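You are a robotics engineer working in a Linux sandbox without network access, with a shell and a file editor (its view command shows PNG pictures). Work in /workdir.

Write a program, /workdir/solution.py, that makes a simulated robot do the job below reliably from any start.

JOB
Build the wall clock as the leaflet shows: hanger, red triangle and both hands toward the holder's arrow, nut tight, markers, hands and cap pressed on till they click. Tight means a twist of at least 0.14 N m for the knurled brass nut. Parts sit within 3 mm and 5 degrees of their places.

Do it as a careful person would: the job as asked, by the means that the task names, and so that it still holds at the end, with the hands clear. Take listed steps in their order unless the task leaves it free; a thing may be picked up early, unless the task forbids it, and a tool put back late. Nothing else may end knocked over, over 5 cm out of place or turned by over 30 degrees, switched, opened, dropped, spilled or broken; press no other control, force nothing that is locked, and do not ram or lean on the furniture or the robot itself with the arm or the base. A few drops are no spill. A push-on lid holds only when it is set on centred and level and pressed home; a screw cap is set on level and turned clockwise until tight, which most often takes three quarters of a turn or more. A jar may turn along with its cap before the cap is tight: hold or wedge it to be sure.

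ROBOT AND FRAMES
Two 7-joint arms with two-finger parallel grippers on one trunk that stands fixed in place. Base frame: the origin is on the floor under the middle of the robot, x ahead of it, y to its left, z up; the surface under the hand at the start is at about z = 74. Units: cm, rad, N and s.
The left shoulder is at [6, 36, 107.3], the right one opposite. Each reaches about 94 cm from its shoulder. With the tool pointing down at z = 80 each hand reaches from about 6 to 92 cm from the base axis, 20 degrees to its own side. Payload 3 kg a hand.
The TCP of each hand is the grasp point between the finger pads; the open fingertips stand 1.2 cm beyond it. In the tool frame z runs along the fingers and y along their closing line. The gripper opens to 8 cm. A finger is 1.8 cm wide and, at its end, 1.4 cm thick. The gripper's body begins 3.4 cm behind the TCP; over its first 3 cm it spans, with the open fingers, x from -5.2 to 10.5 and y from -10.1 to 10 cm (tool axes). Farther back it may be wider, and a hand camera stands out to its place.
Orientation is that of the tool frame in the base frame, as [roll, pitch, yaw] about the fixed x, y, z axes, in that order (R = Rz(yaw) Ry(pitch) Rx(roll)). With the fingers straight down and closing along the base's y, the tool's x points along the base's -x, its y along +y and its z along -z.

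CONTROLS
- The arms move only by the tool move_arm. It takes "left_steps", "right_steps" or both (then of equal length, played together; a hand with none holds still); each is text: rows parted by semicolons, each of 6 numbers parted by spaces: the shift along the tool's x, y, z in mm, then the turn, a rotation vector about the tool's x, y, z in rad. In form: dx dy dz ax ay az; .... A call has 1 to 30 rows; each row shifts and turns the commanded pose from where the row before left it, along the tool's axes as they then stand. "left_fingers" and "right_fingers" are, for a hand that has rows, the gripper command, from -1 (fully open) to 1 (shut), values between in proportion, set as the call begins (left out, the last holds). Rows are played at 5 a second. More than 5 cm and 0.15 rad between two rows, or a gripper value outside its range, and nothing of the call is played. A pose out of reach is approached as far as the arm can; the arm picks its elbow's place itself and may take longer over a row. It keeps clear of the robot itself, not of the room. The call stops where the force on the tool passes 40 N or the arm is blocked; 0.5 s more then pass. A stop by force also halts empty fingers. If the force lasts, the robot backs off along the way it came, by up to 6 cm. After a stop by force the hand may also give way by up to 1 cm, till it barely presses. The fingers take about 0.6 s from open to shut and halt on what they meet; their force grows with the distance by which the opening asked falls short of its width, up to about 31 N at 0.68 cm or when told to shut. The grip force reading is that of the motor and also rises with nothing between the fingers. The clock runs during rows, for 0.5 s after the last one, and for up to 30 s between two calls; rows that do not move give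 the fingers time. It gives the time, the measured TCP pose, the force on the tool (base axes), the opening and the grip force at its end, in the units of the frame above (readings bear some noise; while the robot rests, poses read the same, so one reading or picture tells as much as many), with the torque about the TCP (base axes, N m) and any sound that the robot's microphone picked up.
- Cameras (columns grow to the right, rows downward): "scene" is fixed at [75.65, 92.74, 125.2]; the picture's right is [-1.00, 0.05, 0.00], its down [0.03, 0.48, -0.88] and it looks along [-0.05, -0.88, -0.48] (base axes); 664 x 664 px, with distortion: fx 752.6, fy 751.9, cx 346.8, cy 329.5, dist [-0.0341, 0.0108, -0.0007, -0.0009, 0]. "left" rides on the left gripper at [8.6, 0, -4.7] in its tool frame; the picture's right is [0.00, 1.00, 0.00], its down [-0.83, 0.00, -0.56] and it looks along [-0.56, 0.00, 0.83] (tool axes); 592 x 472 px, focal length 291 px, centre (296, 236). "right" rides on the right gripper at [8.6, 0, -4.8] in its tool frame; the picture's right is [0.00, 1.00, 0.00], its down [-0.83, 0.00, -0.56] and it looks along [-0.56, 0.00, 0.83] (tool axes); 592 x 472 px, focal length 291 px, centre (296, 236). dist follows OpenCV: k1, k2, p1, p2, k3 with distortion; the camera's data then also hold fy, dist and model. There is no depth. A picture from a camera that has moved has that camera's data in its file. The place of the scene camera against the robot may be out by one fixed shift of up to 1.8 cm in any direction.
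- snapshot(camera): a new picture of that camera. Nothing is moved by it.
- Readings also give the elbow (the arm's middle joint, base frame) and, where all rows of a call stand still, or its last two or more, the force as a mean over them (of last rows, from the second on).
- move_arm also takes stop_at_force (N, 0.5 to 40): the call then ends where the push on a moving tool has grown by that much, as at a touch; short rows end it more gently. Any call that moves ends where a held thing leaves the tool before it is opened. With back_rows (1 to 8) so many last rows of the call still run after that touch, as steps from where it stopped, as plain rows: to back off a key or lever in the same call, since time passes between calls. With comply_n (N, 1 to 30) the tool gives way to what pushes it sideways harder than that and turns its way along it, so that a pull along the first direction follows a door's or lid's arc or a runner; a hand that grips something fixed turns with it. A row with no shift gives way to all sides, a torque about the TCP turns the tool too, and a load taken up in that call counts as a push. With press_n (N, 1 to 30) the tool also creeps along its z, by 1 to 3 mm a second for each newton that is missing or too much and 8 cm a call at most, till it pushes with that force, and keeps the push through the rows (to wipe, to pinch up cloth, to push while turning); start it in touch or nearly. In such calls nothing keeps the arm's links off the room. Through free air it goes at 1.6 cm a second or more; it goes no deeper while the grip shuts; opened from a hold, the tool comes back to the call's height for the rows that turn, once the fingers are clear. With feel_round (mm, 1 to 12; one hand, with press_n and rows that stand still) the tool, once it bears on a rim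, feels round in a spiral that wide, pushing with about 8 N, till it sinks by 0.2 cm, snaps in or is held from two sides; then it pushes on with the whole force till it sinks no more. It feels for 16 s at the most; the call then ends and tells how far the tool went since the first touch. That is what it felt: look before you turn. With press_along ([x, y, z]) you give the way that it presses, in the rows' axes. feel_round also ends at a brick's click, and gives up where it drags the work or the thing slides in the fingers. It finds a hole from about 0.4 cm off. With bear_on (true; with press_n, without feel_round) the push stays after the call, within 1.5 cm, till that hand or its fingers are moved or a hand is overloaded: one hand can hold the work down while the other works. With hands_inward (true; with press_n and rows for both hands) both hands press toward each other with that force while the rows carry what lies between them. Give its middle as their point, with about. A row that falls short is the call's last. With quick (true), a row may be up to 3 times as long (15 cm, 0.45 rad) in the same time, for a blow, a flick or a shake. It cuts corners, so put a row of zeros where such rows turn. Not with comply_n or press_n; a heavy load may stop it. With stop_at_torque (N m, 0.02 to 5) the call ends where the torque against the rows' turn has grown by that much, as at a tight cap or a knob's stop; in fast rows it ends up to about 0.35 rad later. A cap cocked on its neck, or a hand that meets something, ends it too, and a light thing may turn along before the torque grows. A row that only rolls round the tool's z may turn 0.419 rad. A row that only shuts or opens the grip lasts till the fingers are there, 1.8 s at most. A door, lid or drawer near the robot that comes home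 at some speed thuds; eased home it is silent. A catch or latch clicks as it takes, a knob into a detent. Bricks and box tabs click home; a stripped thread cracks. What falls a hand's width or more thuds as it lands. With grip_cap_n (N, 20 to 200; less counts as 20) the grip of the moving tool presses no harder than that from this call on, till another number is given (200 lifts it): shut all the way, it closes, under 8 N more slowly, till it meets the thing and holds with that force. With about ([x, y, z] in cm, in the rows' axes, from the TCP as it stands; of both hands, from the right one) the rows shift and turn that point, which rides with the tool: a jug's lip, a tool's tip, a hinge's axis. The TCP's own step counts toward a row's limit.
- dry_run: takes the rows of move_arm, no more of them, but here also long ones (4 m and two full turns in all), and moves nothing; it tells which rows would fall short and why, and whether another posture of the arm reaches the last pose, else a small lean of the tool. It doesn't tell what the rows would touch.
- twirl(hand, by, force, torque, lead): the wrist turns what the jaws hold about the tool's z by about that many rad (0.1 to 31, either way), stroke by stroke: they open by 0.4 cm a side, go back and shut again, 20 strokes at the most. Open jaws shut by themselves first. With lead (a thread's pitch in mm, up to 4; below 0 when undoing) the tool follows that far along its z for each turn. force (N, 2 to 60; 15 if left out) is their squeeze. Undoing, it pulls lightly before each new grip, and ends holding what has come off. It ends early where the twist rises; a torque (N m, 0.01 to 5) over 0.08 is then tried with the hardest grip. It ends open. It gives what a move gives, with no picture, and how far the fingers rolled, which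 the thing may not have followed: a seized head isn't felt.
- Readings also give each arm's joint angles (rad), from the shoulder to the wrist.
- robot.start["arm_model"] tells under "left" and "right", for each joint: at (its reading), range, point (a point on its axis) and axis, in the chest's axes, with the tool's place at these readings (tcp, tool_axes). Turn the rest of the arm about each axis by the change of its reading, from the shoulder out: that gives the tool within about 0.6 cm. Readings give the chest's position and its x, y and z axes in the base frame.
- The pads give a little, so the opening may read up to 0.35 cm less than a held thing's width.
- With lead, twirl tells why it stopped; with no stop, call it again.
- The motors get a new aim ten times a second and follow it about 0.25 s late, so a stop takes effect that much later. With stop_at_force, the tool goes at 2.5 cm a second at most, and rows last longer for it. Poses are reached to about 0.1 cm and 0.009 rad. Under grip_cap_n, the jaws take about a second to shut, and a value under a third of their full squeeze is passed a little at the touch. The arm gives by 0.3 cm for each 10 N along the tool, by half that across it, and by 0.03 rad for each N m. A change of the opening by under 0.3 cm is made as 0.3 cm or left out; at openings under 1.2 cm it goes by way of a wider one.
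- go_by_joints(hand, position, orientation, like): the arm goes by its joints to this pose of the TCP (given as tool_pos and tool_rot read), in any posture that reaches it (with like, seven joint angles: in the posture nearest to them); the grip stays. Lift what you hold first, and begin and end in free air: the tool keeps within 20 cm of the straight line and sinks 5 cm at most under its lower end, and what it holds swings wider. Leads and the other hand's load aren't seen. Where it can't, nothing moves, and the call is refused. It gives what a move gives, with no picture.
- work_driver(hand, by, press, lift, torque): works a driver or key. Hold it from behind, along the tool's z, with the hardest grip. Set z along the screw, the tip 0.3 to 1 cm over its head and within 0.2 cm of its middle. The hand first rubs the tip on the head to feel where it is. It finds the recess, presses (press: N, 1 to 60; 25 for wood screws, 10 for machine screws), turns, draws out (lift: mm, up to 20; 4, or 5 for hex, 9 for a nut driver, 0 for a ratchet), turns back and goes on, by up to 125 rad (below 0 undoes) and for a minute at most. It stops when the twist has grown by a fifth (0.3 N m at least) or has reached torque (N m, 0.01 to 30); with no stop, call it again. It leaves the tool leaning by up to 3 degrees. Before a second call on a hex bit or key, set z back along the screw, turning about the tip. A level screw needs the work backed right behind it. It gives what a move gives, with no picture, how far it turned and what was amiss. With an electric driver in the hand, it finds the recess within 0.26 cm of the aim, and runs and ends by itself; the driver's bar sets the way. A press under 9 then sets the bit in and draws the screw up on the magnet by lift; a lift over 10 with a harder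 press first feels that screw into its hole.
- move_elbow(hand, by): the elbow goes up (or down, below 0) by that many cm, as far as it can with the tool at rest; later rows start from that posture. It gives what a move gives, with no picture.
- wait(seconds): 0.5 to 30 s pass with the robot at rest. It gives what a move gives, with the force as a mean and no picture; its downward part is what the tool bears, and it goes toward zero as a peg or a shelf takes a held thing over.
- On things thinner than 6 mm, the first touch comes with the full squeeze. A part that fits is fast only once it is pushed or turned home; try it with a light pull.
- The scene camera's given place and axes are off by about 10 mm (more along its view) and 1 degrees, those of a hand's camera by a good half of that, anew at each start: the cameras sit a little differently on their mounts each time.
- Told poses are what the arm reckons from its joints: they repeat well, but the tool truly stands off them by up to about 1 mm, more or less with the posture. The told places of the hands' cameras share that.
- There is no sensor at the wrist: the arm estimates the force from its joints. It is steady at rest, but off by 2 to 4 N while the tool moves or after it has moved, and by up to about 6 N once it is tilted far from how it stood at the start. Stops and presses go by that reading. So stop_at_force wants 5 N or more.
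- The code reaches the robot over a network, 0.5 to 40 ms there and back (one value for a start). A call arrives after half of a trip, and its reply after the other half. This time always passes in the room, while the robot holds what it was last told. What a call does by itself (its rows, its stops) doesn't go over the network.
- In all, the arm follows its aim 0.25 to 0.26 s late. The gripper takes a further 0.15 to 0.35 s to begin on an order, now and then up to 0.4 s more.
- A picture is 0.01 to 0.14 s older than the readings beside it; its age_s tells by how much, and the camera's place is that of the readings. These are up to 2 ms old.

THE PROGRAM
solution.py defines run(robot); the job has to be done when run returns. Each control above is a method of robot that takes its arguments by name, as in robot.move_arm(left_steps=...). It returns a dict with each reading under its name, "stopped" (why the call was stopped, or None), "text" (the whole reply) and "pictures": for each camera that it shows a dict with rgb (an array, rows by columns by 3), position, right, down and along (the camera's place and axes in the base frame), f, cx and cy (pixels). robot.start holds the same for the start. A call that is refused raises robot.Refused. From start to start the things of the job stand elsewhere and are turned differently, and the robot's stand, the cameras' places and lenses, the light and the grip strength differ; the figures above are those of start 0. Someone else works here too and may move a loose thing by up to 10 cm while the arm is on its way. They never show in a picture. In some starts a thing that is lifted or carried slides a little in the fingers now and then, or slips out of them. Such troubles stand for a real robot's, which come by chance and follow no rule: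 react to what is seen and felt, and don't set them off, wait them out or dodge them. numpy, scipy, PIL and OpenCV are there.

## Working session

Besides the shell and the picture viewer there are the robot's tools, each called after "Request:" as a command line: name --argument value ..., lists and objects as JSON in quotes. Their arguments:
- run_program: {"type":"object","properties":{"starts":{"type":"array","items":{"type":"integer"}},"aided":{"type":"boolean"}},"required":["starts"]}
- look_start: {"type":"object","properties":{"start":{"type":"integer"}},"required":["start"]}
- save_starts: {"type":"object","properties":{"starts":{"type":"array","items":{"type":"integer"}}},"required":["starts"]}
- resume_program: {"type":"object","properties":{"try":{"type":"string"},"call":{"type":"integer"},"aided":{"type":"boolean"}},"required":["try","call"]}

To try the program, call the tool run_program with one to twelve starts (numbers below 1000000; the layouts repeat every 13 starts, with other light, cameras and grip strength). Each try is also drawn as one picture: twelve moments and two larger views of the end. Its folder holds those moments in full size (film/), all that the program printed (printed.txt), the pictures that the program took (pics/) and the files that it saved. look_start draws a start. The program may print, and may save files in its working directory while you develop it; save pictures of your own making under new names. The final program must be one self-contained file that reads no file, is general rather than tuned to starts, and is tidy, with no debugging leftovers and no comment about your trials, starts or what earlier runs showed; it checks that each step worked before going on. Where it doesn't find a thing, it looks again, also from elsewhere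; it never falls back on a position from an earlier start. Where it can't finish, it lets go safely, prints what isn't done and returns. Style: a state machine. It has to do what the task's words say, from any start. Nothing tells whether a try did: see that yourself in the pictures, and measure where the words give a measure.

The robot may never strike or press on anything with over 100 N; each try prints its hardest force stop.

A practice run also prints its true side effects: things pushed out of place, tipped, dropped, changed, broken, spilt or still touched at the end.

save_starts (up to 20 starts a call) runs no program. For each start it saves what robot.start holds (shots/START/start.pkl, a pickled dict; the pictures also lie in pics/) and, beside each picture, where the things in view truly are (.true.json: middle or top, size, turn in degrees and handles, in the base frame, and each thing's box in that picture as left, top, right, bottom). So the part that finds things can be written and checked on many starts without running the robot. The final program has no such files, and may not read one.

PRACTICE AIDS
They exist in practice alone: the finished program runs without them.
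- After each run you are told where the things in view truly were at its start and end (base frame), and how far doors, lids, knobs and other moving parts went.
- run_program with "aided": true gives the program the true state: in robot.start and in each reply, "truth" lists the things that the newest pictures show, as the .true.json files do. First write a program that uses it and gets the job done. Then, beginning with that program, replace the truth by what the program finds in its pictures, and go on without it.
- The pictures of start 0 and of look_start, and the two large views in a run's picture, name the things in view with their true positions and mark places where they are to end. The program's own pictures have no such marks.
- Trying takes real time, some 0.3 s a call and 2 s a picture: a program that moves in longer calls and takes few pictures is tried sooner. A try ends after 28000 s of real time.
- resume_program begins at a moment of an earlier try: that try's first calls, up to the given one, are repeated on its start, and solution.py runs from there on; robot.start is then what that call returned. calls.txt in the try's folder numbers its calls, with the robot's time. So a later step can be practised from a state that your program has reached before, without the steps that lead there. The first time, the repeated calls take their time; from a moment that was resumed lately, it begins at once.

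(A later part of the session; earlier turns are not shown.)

```bash
cd /workdir && ls && wc -l src/*.py && cat mk.py && cat src/p7*.py
```

```text
final_050.py
mk.py
pics
runs
shots
solution.py
src
src_bak_043
src_old
start0
tmp
   134 src/dev.py
    93 src/p1_geometry.py
    94 src/p2_shapes.py
   160 src/p3_kit.py
   296 src/p4_vision.py
   187 src/p5_find.py
   410 src/p6_arms.py
   372 src/p7_plan.py
   662 src/p8_job.py
  2408 total
import sys,glob,base64,re
# mk.py [final] [stop=..] [resume=43.22:1279:stopword,...] [extra=file]
A=dict(a.split('=') if '=' in a else (a,1) for a in sys.argv[1:])
s=''.join(open(f).read() for f in sorted(glob.glob('/workdir/src/p*.py')))
if 'final' not in A:
    r={}
    for case in A['resume'].split(',') if 'resume' in A else []:
        run,call,stop=(case.split(':')+[''])[:3]; a=run.split('.')
        d=glob.glob('/workdir/runs/%03d_start%s'%(int(a[0]),a[1]))[0]
        t=float(re.search(r'call %d t ([\d.]+)'%int(call),open(d+'/log.txt').read())[1])
        r[t]=(stop or A.get('stop'),base64.b64encode(open(d+'/state%04d.pkl'%int(call),'rb').read()))
    s+='\nSTOP=%r\nRESUMES=%r\n'%(A.get('stop'),r)+open('/workdir/src/dev.py').read()
    if 'extra' in A: s+=open(A['extra']).read()
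compile(s,'solution','exec'); open('/workdir/solution.py','w').write(s); print(len(s.split('\n')),'lines')
# ------------------------------------------------------------------------ what is on the table

def prism(pose, size, top, bottom=0.0, rounding=0.0):
    """An upright solid: x, y, yaw, half length, half width, corner radius, bottom and top."""
    return [pose[0], pose[1], pose[5], size[0] / 2, size[1] / 2, rounding, pose[2] + bottom, pose[2] + top]


def pillar(place, radius, top, bottom=0.0):
    return prism(level(place), (2 * radius, 2 * radius), top, bottom, radius)


def part_solids(part, pose):
    solids = [pillar(pose, part.radius, SHAFT_TIP if part.body else part.height)]
    if part.blade:
        solids.append(prism(level(on(pose, (part.blade / 2, 0, 0)), pose[5]), (part.blade, 1.0), 0.25))
    if part.body:
        solids.append(prism(pose, (2 * part.body, 2 * part.body), MOVEMENT_TOP))
    return solids


class Room:
    """Solids that stand on the table."""

    def __init__(self, solids):
        self.solids = np.array([prism(np.zeros(6), (999, 999), 0, -9), *solids])
        self.bottoms, self.tops = self.solids[:, 6], self.solids[:, 7]

    def aside(self, points):
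        """How far each point lies from each solid, as seen from above."""
        x, y, yaw, length, width, rounding = self.solids.T[:6]
        dx, dy = points[:, :1] - x, points[:, 1:2] - y
        along = np.abs(dx * np.cos(yaw) + dy * np.sin(yaw)) - length + rounding
        across = np.abs(dy * np.cos(yaw) - dx * np.sin(yaw)) - width + rounding
        return beyond(along, across) - rounding

    def clearance(self, balls):
        z = balls[:, 2:3]
        return (beyond(self.aside(balls), np.maximum(self.bottoms - z, z - self.tops)) - balls[:, 3:]).min()

    def dip(self, balls):
        """How far some balls that reach into the ground must rise to be clear of it."""
        lift = 0.0
        for _ in range(4):
            clearance = self.clearance(balls + [0, 0, lift, 0])
            if clearance >= 0 or lift > 1.4:
                break
            lift += 0.01 - clearance
        return lift

    def headroom(self, balls, margin):
        """How far some balls must rise to pass over everything near them."""
        near = self.aside(balls) < balls[:, 3:] + margin
        return (np.where(near, self.tops, 0).max(1) + margin + balls[:, 3] - balls[:, 2]).max()

    def tallest(self, place, reach):
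        return self.tops[self.aside(np.array([place]))[0] < reach].max()

    def floors(self, place, reach):
        """The heights of the broad surfaces within reach of a place."""
        aside = self.aside(np.array([place]))[0]
        buried = max(self.tops[(aside < -reach) & (self.bottoms < 1)])
        broad = (aside < reach) & (self.solids[:, 3:5].min(1) > 2) & (self.tops >= buried)
        return np.unique(self.tops[broad].round(1))

    def hover(self, part, pose):
        """How far a part lies over the nearest floor, or under it; a pin may be in a hole."""
        lows = [on(pose, part.hull)[:, 2].min(), *([pose[2]] if tilt_of(pose) < 0.2 else [])]
        return min((low - floor for low in lows for floor in self.floors(pose, part.extent)), key=abs)

    def bodies(self, floor):
        """The corners of the solids that rise above a floor."""
        ring = circle(1.0)[:, :2]
        for x, y, yaw, length, width, rounding, bottom, top in self.solids[self.tops > floor + 0.3]:
            outline = np.sign(ring.round(6)) * [length - rounding, width - rounding] + (rounding + 0.1) * ring
            yield np.vstack([on(level((x, y, z), yaw), np.c_[outline, 0 * ring[:, 0]]) for z in (max(bottom, floor), top)])


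def beyond(a, b):
    """The signed distance from a corner, given those from its two sides."""
    return np.hypot(np.maximum(a, 0), np.maximum(b, 0)) + np.minimum(np.maximum(a, b), 0)


class Bench:
    """The poses of the things as they were last seen."""

    def __init__(self):
        self.holder = self.stand = self.dial = None
        self.movement = None              # once it is in its pocket
        self.dial_on = False
        self.trays = {}
        self.stock = {}                   # by kind, the parts that wait to be picked
        self.fitted = []                  # (part, hole) of what is on the dial

    @property
    def filled(self):
        return [hole for _, hole in self.fitted if hole is not None]

    def seat(self, part, hole=None):
        """Where a part is to end."""
        if self.dial_on:
            place = on(self.dial, np.zeros(3) if hole is None else HOLES[hole]) + (part.seat - DIAL_SEAT) * UP
            return level(place, self.holder[5] + wrap(self.dial[5] - self.holder[5]) / 2)
        foot = on(self.holder, POCKET) if self.movement is None else self.movement[:3]
        return level(foot + (part.seat - POCKET_FLOOR) * UP, self.holder[5])

    def dial_turn(self):
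        """The turn that the dial still needs.  The nut will take up the pocket's play clockwise."""
        return wrap(self.holder[5] - 0.6 * POCKET_PLAY - self.dial[5])

    def room(self, without=None):
        pocket = level(on(self.holder, POCKET), self.holder[5])
        solids = [prism(self.holder, HOLDER_SIZE, 0, -HOLDER_TOP), prism(moved(pocket, up=-POCKET_FLOOR), CLAMPS, 0.25),
                  *(pillar(place - POCKET_FLOOR * UP, 0.5, 0.5) for place in on(self.holder, SCREWS)),
                  prism(pocket, (POCKET_WIDTH,) * 2, POCKET_WALL - POCKET_FLOOR),
                  *(pillar(place, 0.65, POST_TOP - POCKET_FLOOR) for place in on(self.holder, POSTS))]
        if self.dial is not None:
            solids += [pillar(self.dial, DIAL_RADIUS, 0, -DIAL_THICK), pillar(self.stand, STAND_RADIUS, -DIAL_THICK, -DIAL_STAND)]
        for tray, pose in self.trays.items():
            solids += [prism(pose, tray.size, 0, -tray.top)]
            solids += [prism(level(on(pose, bar), pose[5]), BAR, 0, -bar[2]) for bar in tray.bars]
        parts = [(part, pose) for part, poses in self.stock.items() for pose in poses if pose is not without]
        parts += [(part, self.seat(part, hole)) for part, hole in self.fitted]
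        parts += [] if self.movement is None else [(MOVEMENT, self.movement)]
        return Room(solids + [solid for part, pose in parts for solid in part_solids(part, pose)])

    def sight(self, view):
        """Measures the topmost of holder, movement and dial, and returns whether it is seen in place."""
        if self.dial_on:
            name, shape, z, spread = "dial", dial_shape(self.filled), DIAL_SEAT, (0.3, 0.3, 0.1, 0.003, 0.003, 0.05)
        elif self.movement is not None:
            name, shape, z, spread = "movement", IN_POCKET, POCKET_FLOOR, (0.3, 0.3, 0.01, 0, 0, 0.05)
        else:
            name, shape, z, spread = "holder", HOLDER, HOLDER_TOP, (0.1, 0.1, 0.05, 0, 0, 0)
        before = getattr(self, name)
        pose, support = fit([view], shape, level((*before[:2], z), before[5]), spread, ROUGH)
        seen = support > (0.45 if gap(pose, before) < 0.2 else 0.7)
        if seen:
            setattr(self, name, pose)
        return seen

    def take_stock(self, view, tray):
        """Notes where a tray and its parts are, and returns whether it is seen."""
        found = find_stock(view, tray, view.middle(tray.top), 30)
        if found is not None:
            self.trays[tray] = found[0]
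            self.stock.update(found[1])
        return found is not None

    def strays(self, views, part, place, radius, fine=False):
        """How a part may lie loose near a place: (pose, score) for each ground and tilt, the likeliest first."""
        room, found = self.room(), []
        lookalikes = [on(self.dial, HOLES[k] + circle(1.25 if k in GOLD_HOLES else 0.7)) for k in range(12)]
        if part.colour in ("white", "steel"):
            tab = np.array([(x, y, 0.25 - POCKET_FLOOR) for x, y in rectangle(2.7, 2.7)])
            lookalikes += [on(self.holder, screw + tab) for screw in SCREWS]
        extent = 2.0 if part.pointer and not fine else None
        for floor in room.floors(place, radius):
            poses = resting_poses(part, np.r_[place[:2], floor], fine)
            ledge = part.flat and any(floor + 0.3 < top < floor + 1.6 for top in room.floors(place, radius))
            for over in (0, 1.3) if ledge else (0,):      # it may lie behind a low edge, or lean on it
                blind = [view.without([*room.bodies(floor + over), *lookalikes]) for view in views]
                found += [(pose, score) for pose, score in rank(blind, part, poses, radius, extent)
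                          if score > 0.1 and floor in room.floors(pose, part.extent)]
        kinds = {}
        for pose, score in sorted(found, key=lambda stray: -stray[1]):
            kinds.setdefault((round(pose[2], 1), round(tilt_of(pose), 1)), (pose, score))
        return list(kinds.values())

    def suspects(self, view, part, spot):
        """The places round a spot where a part seems to lie, the likeliest first."""
        tiles = [spot + (x, y, 0) for x, y in product((-9, -3, 3, 9), repeat=2)]
        found = [stray for tile in tiles for stray in self.strays([view], part, tile, 3.3)[:1]]
        places = [pose for pose, score in sorted(found, key=lambda stray: -stray[1]) if score > 0.2]
        return [place for k, place in enumerate(places) if all(gap(place, other) > 1.5 for other in places[:k])]


# ----------------------------------------------------------------------------------- planning

SPINS = np.arange(-12, 12) * np.pi / 12
PART_LEAN = 0.35                          # shows the held part and its seat well
SEAT_LEANS = (-0.25, 1.25)
TABLE_LEANS = np.linspace(-0.55, 0.84, 9)
SPARE_PLACES = [np.array([x, y, 0.0]) for x in range(60, 83, 3) for y in range(-42, 49, 3)]
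SEATED_LINES = np.radians([62, 69])       # of the cradle at the holder: in reach, clear of its posts


@dataclass
class Grasp:
    hold: Hold
    pose: np.ndarray                      # the part's
    hand: np.ndarray
    way: np.ndarray                       # from there to where the hand comes from and leaves
    opening: float
    grazing: bool                         # the fingertips go down to the ground


def pinches(part, pose):
    """Ways to take a part between the pads: cost, the hand's pose, and the width there."""
    if tilt_of(pose) > 0.25 and not part.blade:
        pose = np.r_[pose[:5], bearing(pose[3:5]) - np.pi / 2]
    axes, upright = thing_axes(pose), tilt_of(pose) < 0.25 or part.body
    waist = part.height / 2 + (part.height / 2 - 0.45 * min(part.bite, part.height)) * np.sign(axes[2, 2] + 0.5)
    for spin in SPINS if abs(axes[2, 2]) > 0.9 else np.arange(-36, 36) * np.pi / 36:
        for lean in PART_LEAN + np.arange(-45, 45) * 0.07:
            own = axes @ hand_axes(spin, lean)
            over_blade = part.blade and abs(np.sin(spin)) > 0.2
            if own[2, 2] > -0.35 or abs(own[2, 1]) > 0.45 or over_blade and abs(lean) > 1.0:
                continue
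            if upright and abs(lean) < 0.65 or over_blade or part.body:
                place = on(pose, (part.height - part.bite + tip_depth(lean)) * UP)
            else:
                place = on(pose, waist * UP) - 0.55 * own[:, 2]
            if (on(pose, (part.blade, 0, 0)) - place) @ own[:, 2] < -2.9:      # it would meet the gripper's body
                continue
            cost = abs(lean - PART_LEAN * (not part.body)) + 2 * abs(own[2, 1])
            cost += 0.1 * abs(abs(spin) - np.pi / 4) * bool(part.pointer)
            yield cost, np.r_[place, attitude(own)], 2 * part.radius
    if abs(axes[2, 2]) < 0.3:             # on its side it can also be taken end to end, or by its blade
        spots = [(4, (0, 0, (part.height - part.pin) / 2), part.height + part.pin)]
        spots += [(6, (share * part.blade, 0, 0.1), 0.1) for share in (0.45, 0.75) if part.pointer]
        for (cost, spot, width), side, lean, aside in product(spots, (-1, 1), TABLE_LEANS, (0, -0.45, 0.45)):
            hand = hand_pose(on(pose, spot), bearing(axes[:, 2]) + side * np.pi / 2, lean, (aside, 0, 0.55))
            yield cost + abs(lean) + abs(aside), hand, width


def grasps(room, arms, part, pose, enough=np.inf):
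    """The pinches that an arm reaches and that touch nothing else, the best first."""
    found = []
    for cost, hand, width in pinches(part, pose):
        own = hand_axes(*hand[3:])
        for extra, slack, way in ((0, 1.3, 2 * UP), (0.2, 0.6, 2 * UP), (0.5, 0.6, -4 * own[:, 2])):
            balls = hand_balls(hand, width + slack)
            lift = room.dip(balls[FINGERTIPS])
            grazing = bool(room.clearance(balls[FINGERTIPS] - [0, 0, 0.1, 0]) < 0)
            passing = np.vstack([balls + np.r_[shift + lift * UP, 0] for shift in (0, way / 2, way, way + 3 * UP)])
            if lift < 0.55 + 0.8 * part.flat * np.sin(tilt_of(pose)) and room.clearance(passing) >= 0:
                if grazing and part.flat:         # it takes the pads' very ends, or their corners, right at its middle
                    cost = 6 * min(abs(hand[4]), 0.1 + abs(abs(hand[4]) - 0.6))
                cost += 3 * max(0, 0.25 - room.clearance(passing + [0, 0, 0.25, 0]))
                for arm in arms:
                    wound = arm.wound(moved(hand, up=lift))
                    if arm.reaches(wound) and arm.reaches(moved(wound, way, up=3)):
                        grasp = Grasp(Hold(arm, part, width, wound, pose), pose, wound, way, width + slack, grazing)
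                        twist = arm.sign * (wound[3] - arm.outward(wound)) - np.pi / 2 * bool(part.body)
                        found.append((cost + extra + lift + 0.03 * abs(twist) + 0.1 * arms.index(arm), grasp))
                break
        if len(found) >= enough:
            break
    return [grasp for _, grasp in sorted(found, key=lambda choice: choice[0])]


def placements(room, hold, seats):
    """The holes, and poses of the hand, that would set a held part on."""
    arm, part = hold.arm, hold.part
    hidden = part.pointer and abs(hold.spin) > 1.15       # its blade, by the fingers
    if SEAT_LEANS[0] < hold.lean < SEAT_LEANS[1] and abs(hold.axes[1, 2]) < 0.3 and not hidden:
        for turn, (hole, seat) in product(sorted(SPINS, key=abs)[:1 if part.blade else None], seats.items()):
            hand = hold.hand_for(moved(seat, up=part.sink[1]), arm.outward(seat) + turn)
            if arm.reaches(hand) and room.clearance(hand_balls(hand, hold.width + 0.9)) >= 0:
                yield hole, hand


def choose_grasp(room, arms, part, pose, seats, tried):
    """A grasp that leads to a seat or, failing that, one with which the part can be laid down better, if any."""
    def failures(grasp):
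        return sum(gap(hand, grasp.hand) < 1 and abs(wrap(hand[3] - grasp.hand[3])) < 0.6 for hand in tried)

    choices = sorted(grasps(room, arms, part, pose), key=failures)
    direct = ((grasp, hand) for grasp in choices for _, hand in islice(placements(room, grasp.hold, seats), 1))
    for grasp, hand in islice(direct, 12):
        if grasp.hold.arm.could_go(moved(grasp.hand, up=8), grasp.hand, moved(hand, up=4), hand):
            return grasp
    for grasp in choices[:24]:
        if grasp.hold.arm.could_go(moved(grasp.hand, up=8), grasp.hand):
            return grasp
    return None


def passable(room, arm, stations):
    """Whether a hand with shut fingers has room, and its arm the reach, for some poses."""
    return all(arm.reaches(at) and room.clearance(hand_balls(at, 0)) >= 0 for at in stations) \
        and arm.could_go(moved(stations[0], up=4), stations[0], stations[-1])


def choose_drag(room, arms, part, pose):
    """For a part that can't be pinched: an arm, its pose with the shut fingers on the part, and a shift into the open."""
    hull = on(pose, part.hull)
    body = hull[part.hull[:, 0] < part.radius + 0.1]
    top = body[body[:, 2] > body[:, 2].max() - 0.1].mean(0)
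    under = (room.aside(np.array([top]))[0] < 0) & (room.tops < top[2])       # it may lean on a low edge
    floor = max(hull[:, 2].min(), room.tops[under].max())
    walls, options = room.tops > floor + 0.15, []
    for length, way in product((2.0, 4.0, 7.0), SPINS[::2]):
        shift = length * heading(way)
        spaces = np.array([room.aside(hull + share * shift)[:, walls].min(0) for share in np.linspace(0, 1, 9)])
        ground = room.tops[(room.aside(np.array([top + shift]))[0] < -1) & ~walls].max()
        if np.all(spaces > np.minimum(spaces[0], 0) - 0.05) and ground > floor - 0.15:
            pinchable = bool(grasps(room, arms, part, moved(pose, shift), 1))
            options.append((min(room.aside(body + shift)[:, walls].min(), 3) - 0.1 * length + 5 * pinchable, shift))
    for _, shift in sorted(options, key=lambda option: -option[0]):
        for lean, turn, arm in product((0, 0.3, 0.55, 0.8), sorted(SPINS[::2], key=abs), arms):
            hand = arm.wound(hand_pose(top + 0.4 * UP, arm.outward(top) + turn, lean, (-0.5 * bool(lean), 0, 0.8)))
            stations = [moved(hand, share * shift, up) for share in (0, 0.5, 1) for up in (0.05, 1.5, 4)]
            if passable(room, arm, stations):
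                return arm, hand, shift
    raise Trouble(f"the {part.name} can't be reached")


def choose_shove(room, arms, part, pose):
    """For a clock hand on edge: an arm, its pose beside the hub, and the shift that tips it upright, if there is room."""
    axis = thing_axes(pose)[:, 2]
    if part.pointer and abs(axis[2]) < 0.5:
        shift = -2.4 * heading(bearing(axis))
        start = on(pose, part.height * UP) - 0.5 * shift + (0.3 + tip_depth(0)) * UP
        for arm, turn in product(arms, (0, np.pi)):
            hand = arm.wound(hand_pose(start, bearing(axis) + turn))
            stations = [moved(hand, share * shift, up) for share in (0, 0.5, 1) for up in (0, 1.5, 4)]
            if passable(room, arm, stations):
                return arm, hand, shift
    return None


def resting_place(room, hold, attempt):
    """The hand's pose that lays a held part on free table: as upright as may be, and easy to take again."""
    arm, now, space, options = hold.arm, hold.arm.pose, hold.part.extent + 4, []
    crowding = [(room.tallest(place, space), room.tallest(place, 12)) for place in SPARE_PLACES]
    free = [(place, far) for place, (near, far) in zip(SPARE_PLACES, crowding) if near < 0.1]
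    for lean, roll in product([*TABLE_LEANS, np.clip(hold.lean, *TABLE_LEANS[[0, -1]])], (0, -0.35, 0.35)):
        axes = hand_axes(0, lean, roll) @ hold.axes
        tilt, low = np.arccos(np.clip(axes[2, 2], -1, 1)), (hold.part.hull @ axes[2]).min()
        for (place, crowd), azimuth in product(free, now[3] + SPINS[::3]):
            top = azimuth + bearing(axes[:, 2]) - arm.outward(place) - arm.sign * (1.6, 0.5, 3.3)[attempt % 3]
            cost = 3 * tilt + abs(roll) + 0.05 * abs(azimuth - now[3]) + 0.5 * np.sin(tilt) * abs(wrap(top))
            cost += 0.05 * crowd + 0.01 * gap(place, now) + 0.05 * max(0, gap(place, arm.shoulder) - 64)
            options.append((cost, place - low * UP, azimuth, lean, roll))
    for _, place, azimuth, lean, roll in sorted(options, key=lambda option: option[0]):
        hand = arm.wound(hand_pose(place, azimuth, lean, hold.place, roll))
        balls = hand_balls(hand, hold.width + 1.3)
        lift = room.dip(balls[FINGERTIPS])
        if lift < 0.35 and room.clearance(balls + [0, 0, lift, 0]) >= 0 and arm.reaches(hand) \
                and arm.could_go(moved(hand, up=4), hand):
            return moved(hand, up=lift)
    raise Trouble(f"there is no place to lay the {hold.part.name} down")


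def low_route(room, hold, goal):
    """A way that carries a held part low, so that it would not fall far."""
    way = hold.arm.route(hold.arm.pose, goal, 1.8)
    heights = []
    for hand in way:
        pose, extent = hold.pose_at(hand), hold.part.extent + 0.5
        low = on(pose, hold.part.hull)[:, 2].min()
        balls = np.vstack([hand_balls(hand, hold.width), [*pose[:2], low + extent, extent]])
        heights.append(hand[2] + max(room.headroom(balls, 1.0), 3.0 - low))
    way[:, 2] = maximum_filter1d(heights, 3)
    way[-1, 2] = max(way[-1, 2], goal[2])
    return [*way, goal]


def dial_grasp(arms, dial, turn):
    """How far to push the dial toward the right hand first, and the cradle that takes it there."""
    toward = -heading(arms[1].outward(dial))
    for push in np.r_[0, np.arange(0.6, 6.7, 0.2)]:
        for lean in (Cradle.LEAN, 0.62, 0.7, 0.76, 0.82, 0.87):
            cradles = [Cradle(arms, dial[:3] + push * toward, line, lean) for line in np.arange(0.5, bearing(-toward) + 0.6, 0.02)]
            cradles = [cradle for cradle in cradles
                       if all(arm.stretch(cradle.pose(arm, up=up)) <= FULL_STRETCH for arm in arms for up in (0, 3))]
            if cradles:
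                return push * toward, min(cradles, key=lambda cradle: abs(cradle.line + turn - SEATED_LINES.mean()))
    raise Trouble("the dial is out of reach")
```

```bash
cd /workdir && cat src/p6*.py
```

```text
# ----------------------------------------------------------------------------------- the arms

FULL_GRIP, WRENCH_GRIP, SOFT_GRIP = 200, 32, 20
FULL_STRETCH = 70.7
STILL = np.zeros(6)
FINGERTIPS = slice(20)                    # among the balls that cover a hand


class Trouble(Exception):
    """A step did not go as meant; a fresh look may mend it."""


def tip_depth(lean):
    """How far the lowest point of the fingertips lies under the TCP."""
    return 0.5 * abs(np.sin(lean)) + 0.8 * np.cos(lean) + 0.4


def hand_balls(hand, opening):
    """Balls (x, y, z, radius) that cover a hand with a margin, beginning with its fingertips."""
    finger = [(x, y, 0.8, 0.44) for x in (-0.5, 0.5) for y in (0.4, 1.0)]
    finger += [(x, y, 1.06, 0.15) for x in (-0.76, 0.76) for y in (0.1, 0.7, 1.3)]
    finger += [(x, 0.7, z, 0.7) for x in (-0.25, 0.25) for z in (0, -1)] + [(0, 1.5, -2.3, 1.25)]
    balls = [(x, side * (y + opening / 2), z, radius) for x, y, z, radius in finger for side in (1, -1)]
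    balls += [(x, y, -4.45, 1.4) for x in (-1.6, 1.6) for y in np.arange(-9, 9.1, 1.5)]
    balls += [(-5.0, y, -4.7, 0.8) for y in np.arange(-4.2, 4.3, 1.05)]
    balls += [(x, y, z, 0.9) for x, z in ((9.5, -5.2), (7.8, -6.2), (10.9, -7.2)) for y in (-1.5, 0, 1.5)]
    balls = np.array(balls)
    balls[:, :3] = balls[:, :3] @ hand_axes(*hand[3:]).T + hand[:3]
    return balls


def rows_between(start, end, count):
    """Rows for move_arm that lead a hand evenly from one pose to another."""
    rows, axes = [], hand_axes(*start[3:])
    for pose in np.linspace(start, end, count + 1)[1:]:
        after = hand_axes(*pose[3:])
        rows.append(np.r_[10 * (end - start)[:3] @ axes / count, Rotation.from_matrix(axes.T @ after).as_rotvec()])
        axes = after
    return rows


def as_text(rows):
    return "; ".join(" ".join(f"{x:.5f}" for x in row) for row in rows)


class Link:
    """The robot, its latest readings, and the sounds heard since they were last cleared."""

    def __init__(self, robot):
        self.robot, self.reply, self.sounds = robot, robot.start, ""

    def play(self, rows, **options):
        """Plays rows for some arms together; returns why they were stopped, if they were."""
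        for k in range(0, max(map(len, rows.values())), 30):
            steps = {f"{arm.side}_steps": as_text(own[k:k + 30]) for arm, own in rows.items()}
            self.reply = self.robot.move_arm(**steps, **options)
            self.sounds += f" {self.reply.get('heard') or ''}"
            if self.reply["stopped"]:
                return self.reply["stopped"]
        return None

    def follow(self, paths, step=4.5, swing=0.13, rest=1, **options):
        """Leads some arms together from where they are through lists of poses."""
        rows = {arm: [] for arm in paths}
        now = {arm: arm.pose for arm in paths}
        for poses in zip(*paths.values()):
            ways = np.array([pose - now[arm] for arm, pose in zip(paths, poses)])
            count = int(max(np.linalg.norm(ways[:, :3], axis=1).max() / step,
                            np.linalg.norm(ways[:, 3:], axis=1).max() / swing)) + 1
            for arm, pose in zip(paths, poses):
                rows[arm] += rows_between(now[arm], pose, count)
                now[arm] = pose
        return self.play({arm: own + [STILL] * rest for arm, own in rows.items()}, **options)

    def clicked(self):
        return "snap" in self.sounds or "click" in self.sounds


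class Arm:
    """One arm with its camera."""

    def __init__(self, link, side):
        self.link, self.side = link, side
        self.sign = 1 if side == "left" else -1
        self.shift = -74.0 * UP           # from its readings to the frame that both arms share
        self.shoulder = np.array([6.0, 36.0 * self.sign, 107.3]) + self.shift
        self.other = None
        self.white, self.mount = None, np.zeros(6)
        self.cramped = False

    def reading(self, name):
        return np.array(self.link.reply[f"{self.side}_{name}"], float)

    @property
    def pose(self):
        place = self.reading("tool_pos") + self.shift
        azimuth, lean, roll = attitude(Rotation.from_euler("xyz", self.reading("tool_rot")).as_matrix())
        wound = self.outward(place) + self.sign * (np.pi + self.reading("joint angles")[6])
        return np.r_[place, wound + wrap(azimuth - wound), lean, roll]

    @property
    def opening(self):
        return float(self.reading("opening"))

    @property
    def squeezes(self):
        return self.reading("grasp_force") > 1.2

    @property
    def load(self):
        """The upward force on the tool."""
        return self.reading("wrist_force")[2]

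    @property
    def down(self):
        """Which way is down, in the tool's axes."""
        return (-UP @ hand_axes(*self.pose[3:])).tolist()

    # reach

    def outward(self, place):
        return bearing(place[:3] - self.shoulder)

    def wound(self, pose):
        """The same pose, with its azimuth counted within the wrist's range."""
        middle = self.outward(pose) + self.sign * 2.36
        return np.r_[pose[:3], middle + wrap(pose[3] - middle), pose[4:]]

    def stretch(self, pose):
        """How far the wrist joint lies from the shoulder."""
        along = hand_axes(*pose[3:])[:, 2]
        back = self.shoulder - (pose[:3] - 20.7 * along)
        return np.hypot(np.sqrt(back @ back - (back @ along) ** 2) - 8.8, back @ along)

    def reaches(self, pose):
        forearm = (0.9 * heading(self.outward(pose)) - 0.42 * UP) @ hand_axes(*pose[3:])
        turn = pose[3] - self.outward(pose)
        wrist = turn + wrap(bearing(forearm) - turn) - self.sign * 2.36
        return abs(wrist) <= 2.8 and self.stretch(pose) <= FULL_STRETCH

    def drawn_in(self, pose):
        """A pose, moved toward the shoulder by as much as it is out of reach."""
        return moved(pose, -1.1 * max(0, self.stretch(pose) - FULL_STRETCH) * heading(self.outward(pose)))

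    def route(self, start, goal, step, swing=0.12):
        """Poses from a start to a goal, all within reach."""
        count = int(max(np.linalg.norm((goal - start)[:3]) / step, np.linalg.norm((goal - start)[3:]) / swing)) + 1
        return np.array([start, *map(self.drawn_in, np.linspace(start, goal, count + 1)[1:-1]), goal])

    def could_go(self, *poses):
        """Asks the robot whether the arm can go on through some poses."""
        self.alone().unbend(poses[0])
        rows, now = [], self.pose
        for pose in poses:
            way = self.route(now, pose, 15, 0.6)
            rows += [rows_between(start, end, 1)[0] for start, end in zip(way, way[1:])]
            now = pose
        reply = self.link.robot.dry_run(**{f"{self.side}_steps": as_text(rows[:30])})
        return f"{self.side} hand would fall short" not in reply

    # motions

    def fingers(self, opening):
        return {} if opening is None else {f"{self.side}_fingers": 1 - min(opening, 8.0) / 4}

    def go(self, *poses, opening=None, leeway=1.5, **options):
        """Moves through free air."""
        stopped = self.link.follow({self: poses}, **self.fingers(opening), **options)
        if stopped:
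            raise Trouble(f"the {self.side} arm was stopped: {stopped}")
        short = np.linalg.norm((self.pose - poses[-1])[:3])
        self.cramped |= short > 1.5
        if short > leeway:
            raise Trouble(f"the {self.side} arm fell short")

    def travel(self, goal, above=10.5, rest=2, **options):
        """Moves up till the whole hand is above a height, across, and down."""
        self.unbend(goal)
        way = self.route(self.pose, goal, 4.0)
        for pose in way:
            balls = hand_balls(pose, 0)
            pose[2] += max(0, above - (balls[:, 2] - balls[:, 3]).min())
        self.go(*way, goal, rest=rest, **options)

    def rise(self, by):
        self.go(moved(self.pose, up=by), step=1.5)

    def approach(self, goal, step=0.4):
        """Moves gently to where nothing should be in the way."""
        self.go(goal, step=step, stop_at_force=12)

    def sink(self, depth, force=6):
        """Moves straight down; returns whether something was in the way."""
        return bool(self.link.follow({self: [moved(self.pose, up=-depth)]}, step=0.12, stop_at_force=force))

    def graze(self, height, more):
        """Sinks to a height, or up to so much more, till it touches.  An early stop may be the reading's noise."""
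        touched = self.sink(self.pose[2] - height + more, 5)
        return self.sink(self.pose[2] - height + more, 7) if self.pose[2] > height + 0.15 else touched

    def nudge(self, down):
        """Shifts the commanded pose down, whatever the hand bears on."""
        now = self.pose
        return self.link.play({self: rows_between(now, moved(now, up=-down), 1) + [STILL] * 2})

    def press(self, idle, limit, check=lambda: None):
        """Bears down harder and harder till something clicks, with a check before each push."""
        for down in [0.4] + [0.16] * 10:
            if self.link.clicked() or self.load - idle > limit or check() or self.nudge(down):
                break
        return self.link.clicked()

    def ease(self, idle):
        """Backs off till the hand hardly presses."""
        for _ in range(4):
            if self.load - idle > 4:
                self.nudge(-0.035 * (self.load - idle))

    def feel(self, width, force):
        """Feels round, in a spiral of that width, for the hole under what is held."""
        self.link.play({self: [STILL] * 3}, press_n=force, feel_round=10 * width, press_along=self.down)

    def twist(self, angle, step, **options):
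        """Rolls the hand round its fingers; clockwise from above where they point down."""
        count = int(abs(angle) / step + 0.999)
        if abs(angle) > 0.02:
            self.link.play({self: [np.r_[np.zeros(5), angle / count]] * count + [STILL] * 2}, **options)

    def grip(self, force=FULL_GRIP, opening=0.0):
        self.link.play({self: [STILL] * 8}, grip_cap_n=force, **self.fingers(opening))

    def open(self, opening):
        self.link.play({self: [STILL] * 4}, **self.fingers(opening))

    def withdraw(self):
        """Lets go and backs out along the fingers."""
        if self.squeezes and self.opening > 0.3:
            self.open(self.opening + 1.2)
        now = self.pose
        if now[2] < 12:
            back = moved(now, -3.5 * hand_axes(*now[3:])[:, 2])
            self.go(back, moved(back, up=4), step=1.5)

    def unbend(self, goal):
        """Goes by its joints to above a goal.  Rows would leave it twisted, or twist it near its shoulder."""
        joints = self.reading("joint angles")
        twisted = joints[1] < 0.1 or abs(joints[2]) > 1.0 or abs(joints[4]) > 2.2
        if self.cramped or twisted and not self.squeezes:
            if self.pose[2] < 17:
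                with suppress(Trouble):
                    self.rise(19 - self.pose[2])
            if self.pose[2] < 12:
                raise Trouble(f"the {self.side} arm can't rise")
            goal = self.drawn_in(moved(goal, up=max(0, 19 - goal[2])))
            outward = self.outward(goal)
            with suppress(self.link.robot.Refused):
                self.link.reply = self.link.robot.go_by_joints(
                    hand=self.side, position=(goal[:3] - self.shift).tolist(),
                    orientation=Rotation.from_matrix(hand_axes(*goal[3:])).as_euler("xyz").tolist(),
                    like=[-self.sign * outward, 0.3, 0, 1.8, 0, 1.1, self.sign * (goal[3] - outward) - np.pi])
                self.cramped = False

    def park(self):
        now, place = self.pose, np.array([59.0, 66.0 * self.sign, 24.0])
        if gap(now, place) > 2:
            pose = hand_pose(place, now[3])
            self.travel(pose if self.reaches(pose) else hand_pose(place, self.outward(place)), above=18)

    def alone(self):
        """Has the other arm make room."""
        self.other.park()
        return self

    # seeing

    def viewpoint(self, target, distance, azimuth, lean=0.6, roll=0.0, aside=0.0):
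        """The pose that shows a target from a distance; with a lean of 0.6 it looks straight down."""
        sight = rotation(0, aside, 0) @ CAMERA_AXES[:, 2]
        return self.drawn_in(hand_pose(target, azimuth, lean, CAMERA + distance * sight, roll))

    def look(self):
        picture = self.link.robot.snapshot(camera=self.side)["pictures"][self.side]
        if self.white is None:
            self.white = table_colour(picture["rgb"])
        return View(picture, self.shift, self.pose, self.opening, self.white, self.mount)


class Hold:
    """A part in a hand: its place and axes in the tool frame."""

    def __init__(self, arm, part, width, hand, pose):
        self.arm, self.part, self.width = arm, part, width
        self.update(hand, pose)
        self.place[1] = 0.0

    def update(self, hand, pose):
        axes = hand_axes(*hand[3:])
        self.place, self.axes = (pose[:3] - hand[:3]) @ axes, axes.T @ thing_axes(pose)

    def pose_at(self, hand):
        axes = hand_axes(*hand[3:])
        return thing_pose(hand[:3] + axes @ self.place, axes @ self.axes)

    @property
    def pose(self):
        return self.pose_at(self.arm.pose)

    @property
    def firm(self):
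        return self.arm.squeezes and -0.5 < self.arm.opening - self.width < 0.2

    @property
    def lean(self):
        """The hand's lean at which the part is upright."""
        return np.arctan2(self.axes[0, 2], -self.axes[2, 2])

    @property
    def spin(self):
        """How far the upright part's x is turned from the hand's azimuth."""
        return bearing(hand_axes(0, self.lean) @ self.axes[:, 0])

    def hand_for(self, seat, azimuth):
        """The hand's pose that sets the part on a seat; a part with a blade decides the azimuth."""
        azimuth = seat[5] - self.spin if self.part.blade else azimuth
        return self.arm.wound(hand_pose(seat, azimuth, self.lean, self.place))

    def check(self):
        if not self.firm:
            raise Trouble(f"the {self.part.name} is not in the fingers")

    def look(self, view):
        """Measures the part in the fingers, where it may have slid."""
        self.check()
        pose, support = measure([view], self.part, self.pose)
        if support < 0.35 or points_so([view], self.part, pose) < 0.5:
            raise Trouble(f"the {self.part.name} can't be made out in the fingers")
        self.update(view.hand, pose)

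    def sag(self, by):
        """Notes that the part hangs lower than was thought; in the picture it stays where it is."""
        ray = self.place - CAMERA
        self.place = self.place + ray * by / (self.arm.down @ ray)

    def release(self):
        self.arm.open(self.width + 0.9)


class Cradle:
    """The open fingers of both hands as ramps under the dial's rim, their cameras facing its middle."""

    OPENINGS = {"left": 8.0, "right": 1.3}
    LEAN = 0.55
    NOTCH, RAMP = (0.72, 0, -0.8), (0.88, 0, -0.1)        # behind the pads, and on them

    def __init__(self, arms, middle, line, lean=LEAN, touch=NOTCH):
        self.arms = arms
        self.touch = touch                # where the rim lies on the fingers
        self.middle = middle[:3]          # of the face of a dial that lies as meant
        self.line = line                  # from the right hand to the left one
        self.lean = lean                  # of the right hand, which reaches farther when it leans more
        self.seesaw = 0.0                 # how much higher the left hand stands

    def pose(self, arm, slack=0.0, up=0.0):
        away = np.sqrt(DIAL_RADIUS ** 2 - (self.OPENINGS[arm.side] / 2) ** 2) - 0.1 + slack
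        rim = self.middle + (up - DIAL_THICK) * UP + arm.sign * (away * heading(self.line) + self.seesaw * UP)
        azimuth, lean = (self.line + np.pi, self.LEAN) if arm.side == "left" else (self.line, self.lean)
        return hand_pose(rim, azimuth, lean, self.touch)

    def poses(self, slack=0.0, up=0.0):
        return [self.pose(arm, slack, up) for arm in self.arms]

    def move(self, *stations, step=0.3, **options):
        """Leads both hands through pairs of poses."""
        paths = dict(zip(self.arms, zip(*stations)))
        stopped = self.arms[0].link.follow(paths, step=step, swing=0.06 * max(step, 1), rest=2, **options)
        if stopped:
            raise Trouble(f"the hands were stopped: {stopped}")

    def settle(self, *offsets):
        """Goes gently through some (slack, up) offsets."""
        self.move(*(self.poses(*offset) for offset in offsets), stop_at_force=14)

    def sweep(self, middle, line, lean, step=1.2, **options):
        """Carries the dial to another place, turning the hands' line."""
        start, end, stations = np.r_[self.middle, self.line, self.lean], np.r_[middle, line, lean], []
        for state in np.linspace(start, end, int(np.linalg.norm((end - start) * [1, 1, 1, 10, 15])) + 2)[1:]:
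            self.middle, self.line, self.lean = state[:3], state[3], state[4]
            stations.append(self.poses())
        self.move(*stations, step=step, **options)

    def set_down(self, height):
        self.middle, self.seesaw, self.touch = np.r_[self.middle[:2], height], 0.0, self.RAMP
        self.settle((0, 0.1), (1.2, 0.1))

    def leave(self):
        self.move(self.poses(1.2, 9), step=2)

    def look(self, expected):
        """The dial's pose, as the mean of what both cameras show."""
        return np.mean([sight_dial(arm, expected) for arm in self.arms], 0)


def sight_dial(arm, expected):
    view, shape = arm.look(), dial_shape(bare=True)
    pose, support = fit([view], shape, snap(view, shape, expected, 1.2), (0.5, 0.5, 0.5, 0.08, 0.08, 0.08), (14, 9) + ROUGH)
    if support < 0.45 or tilt_of(pose) > 0.15:
        raise Trouble("the dial does not lie level where it should")
    return pose
```

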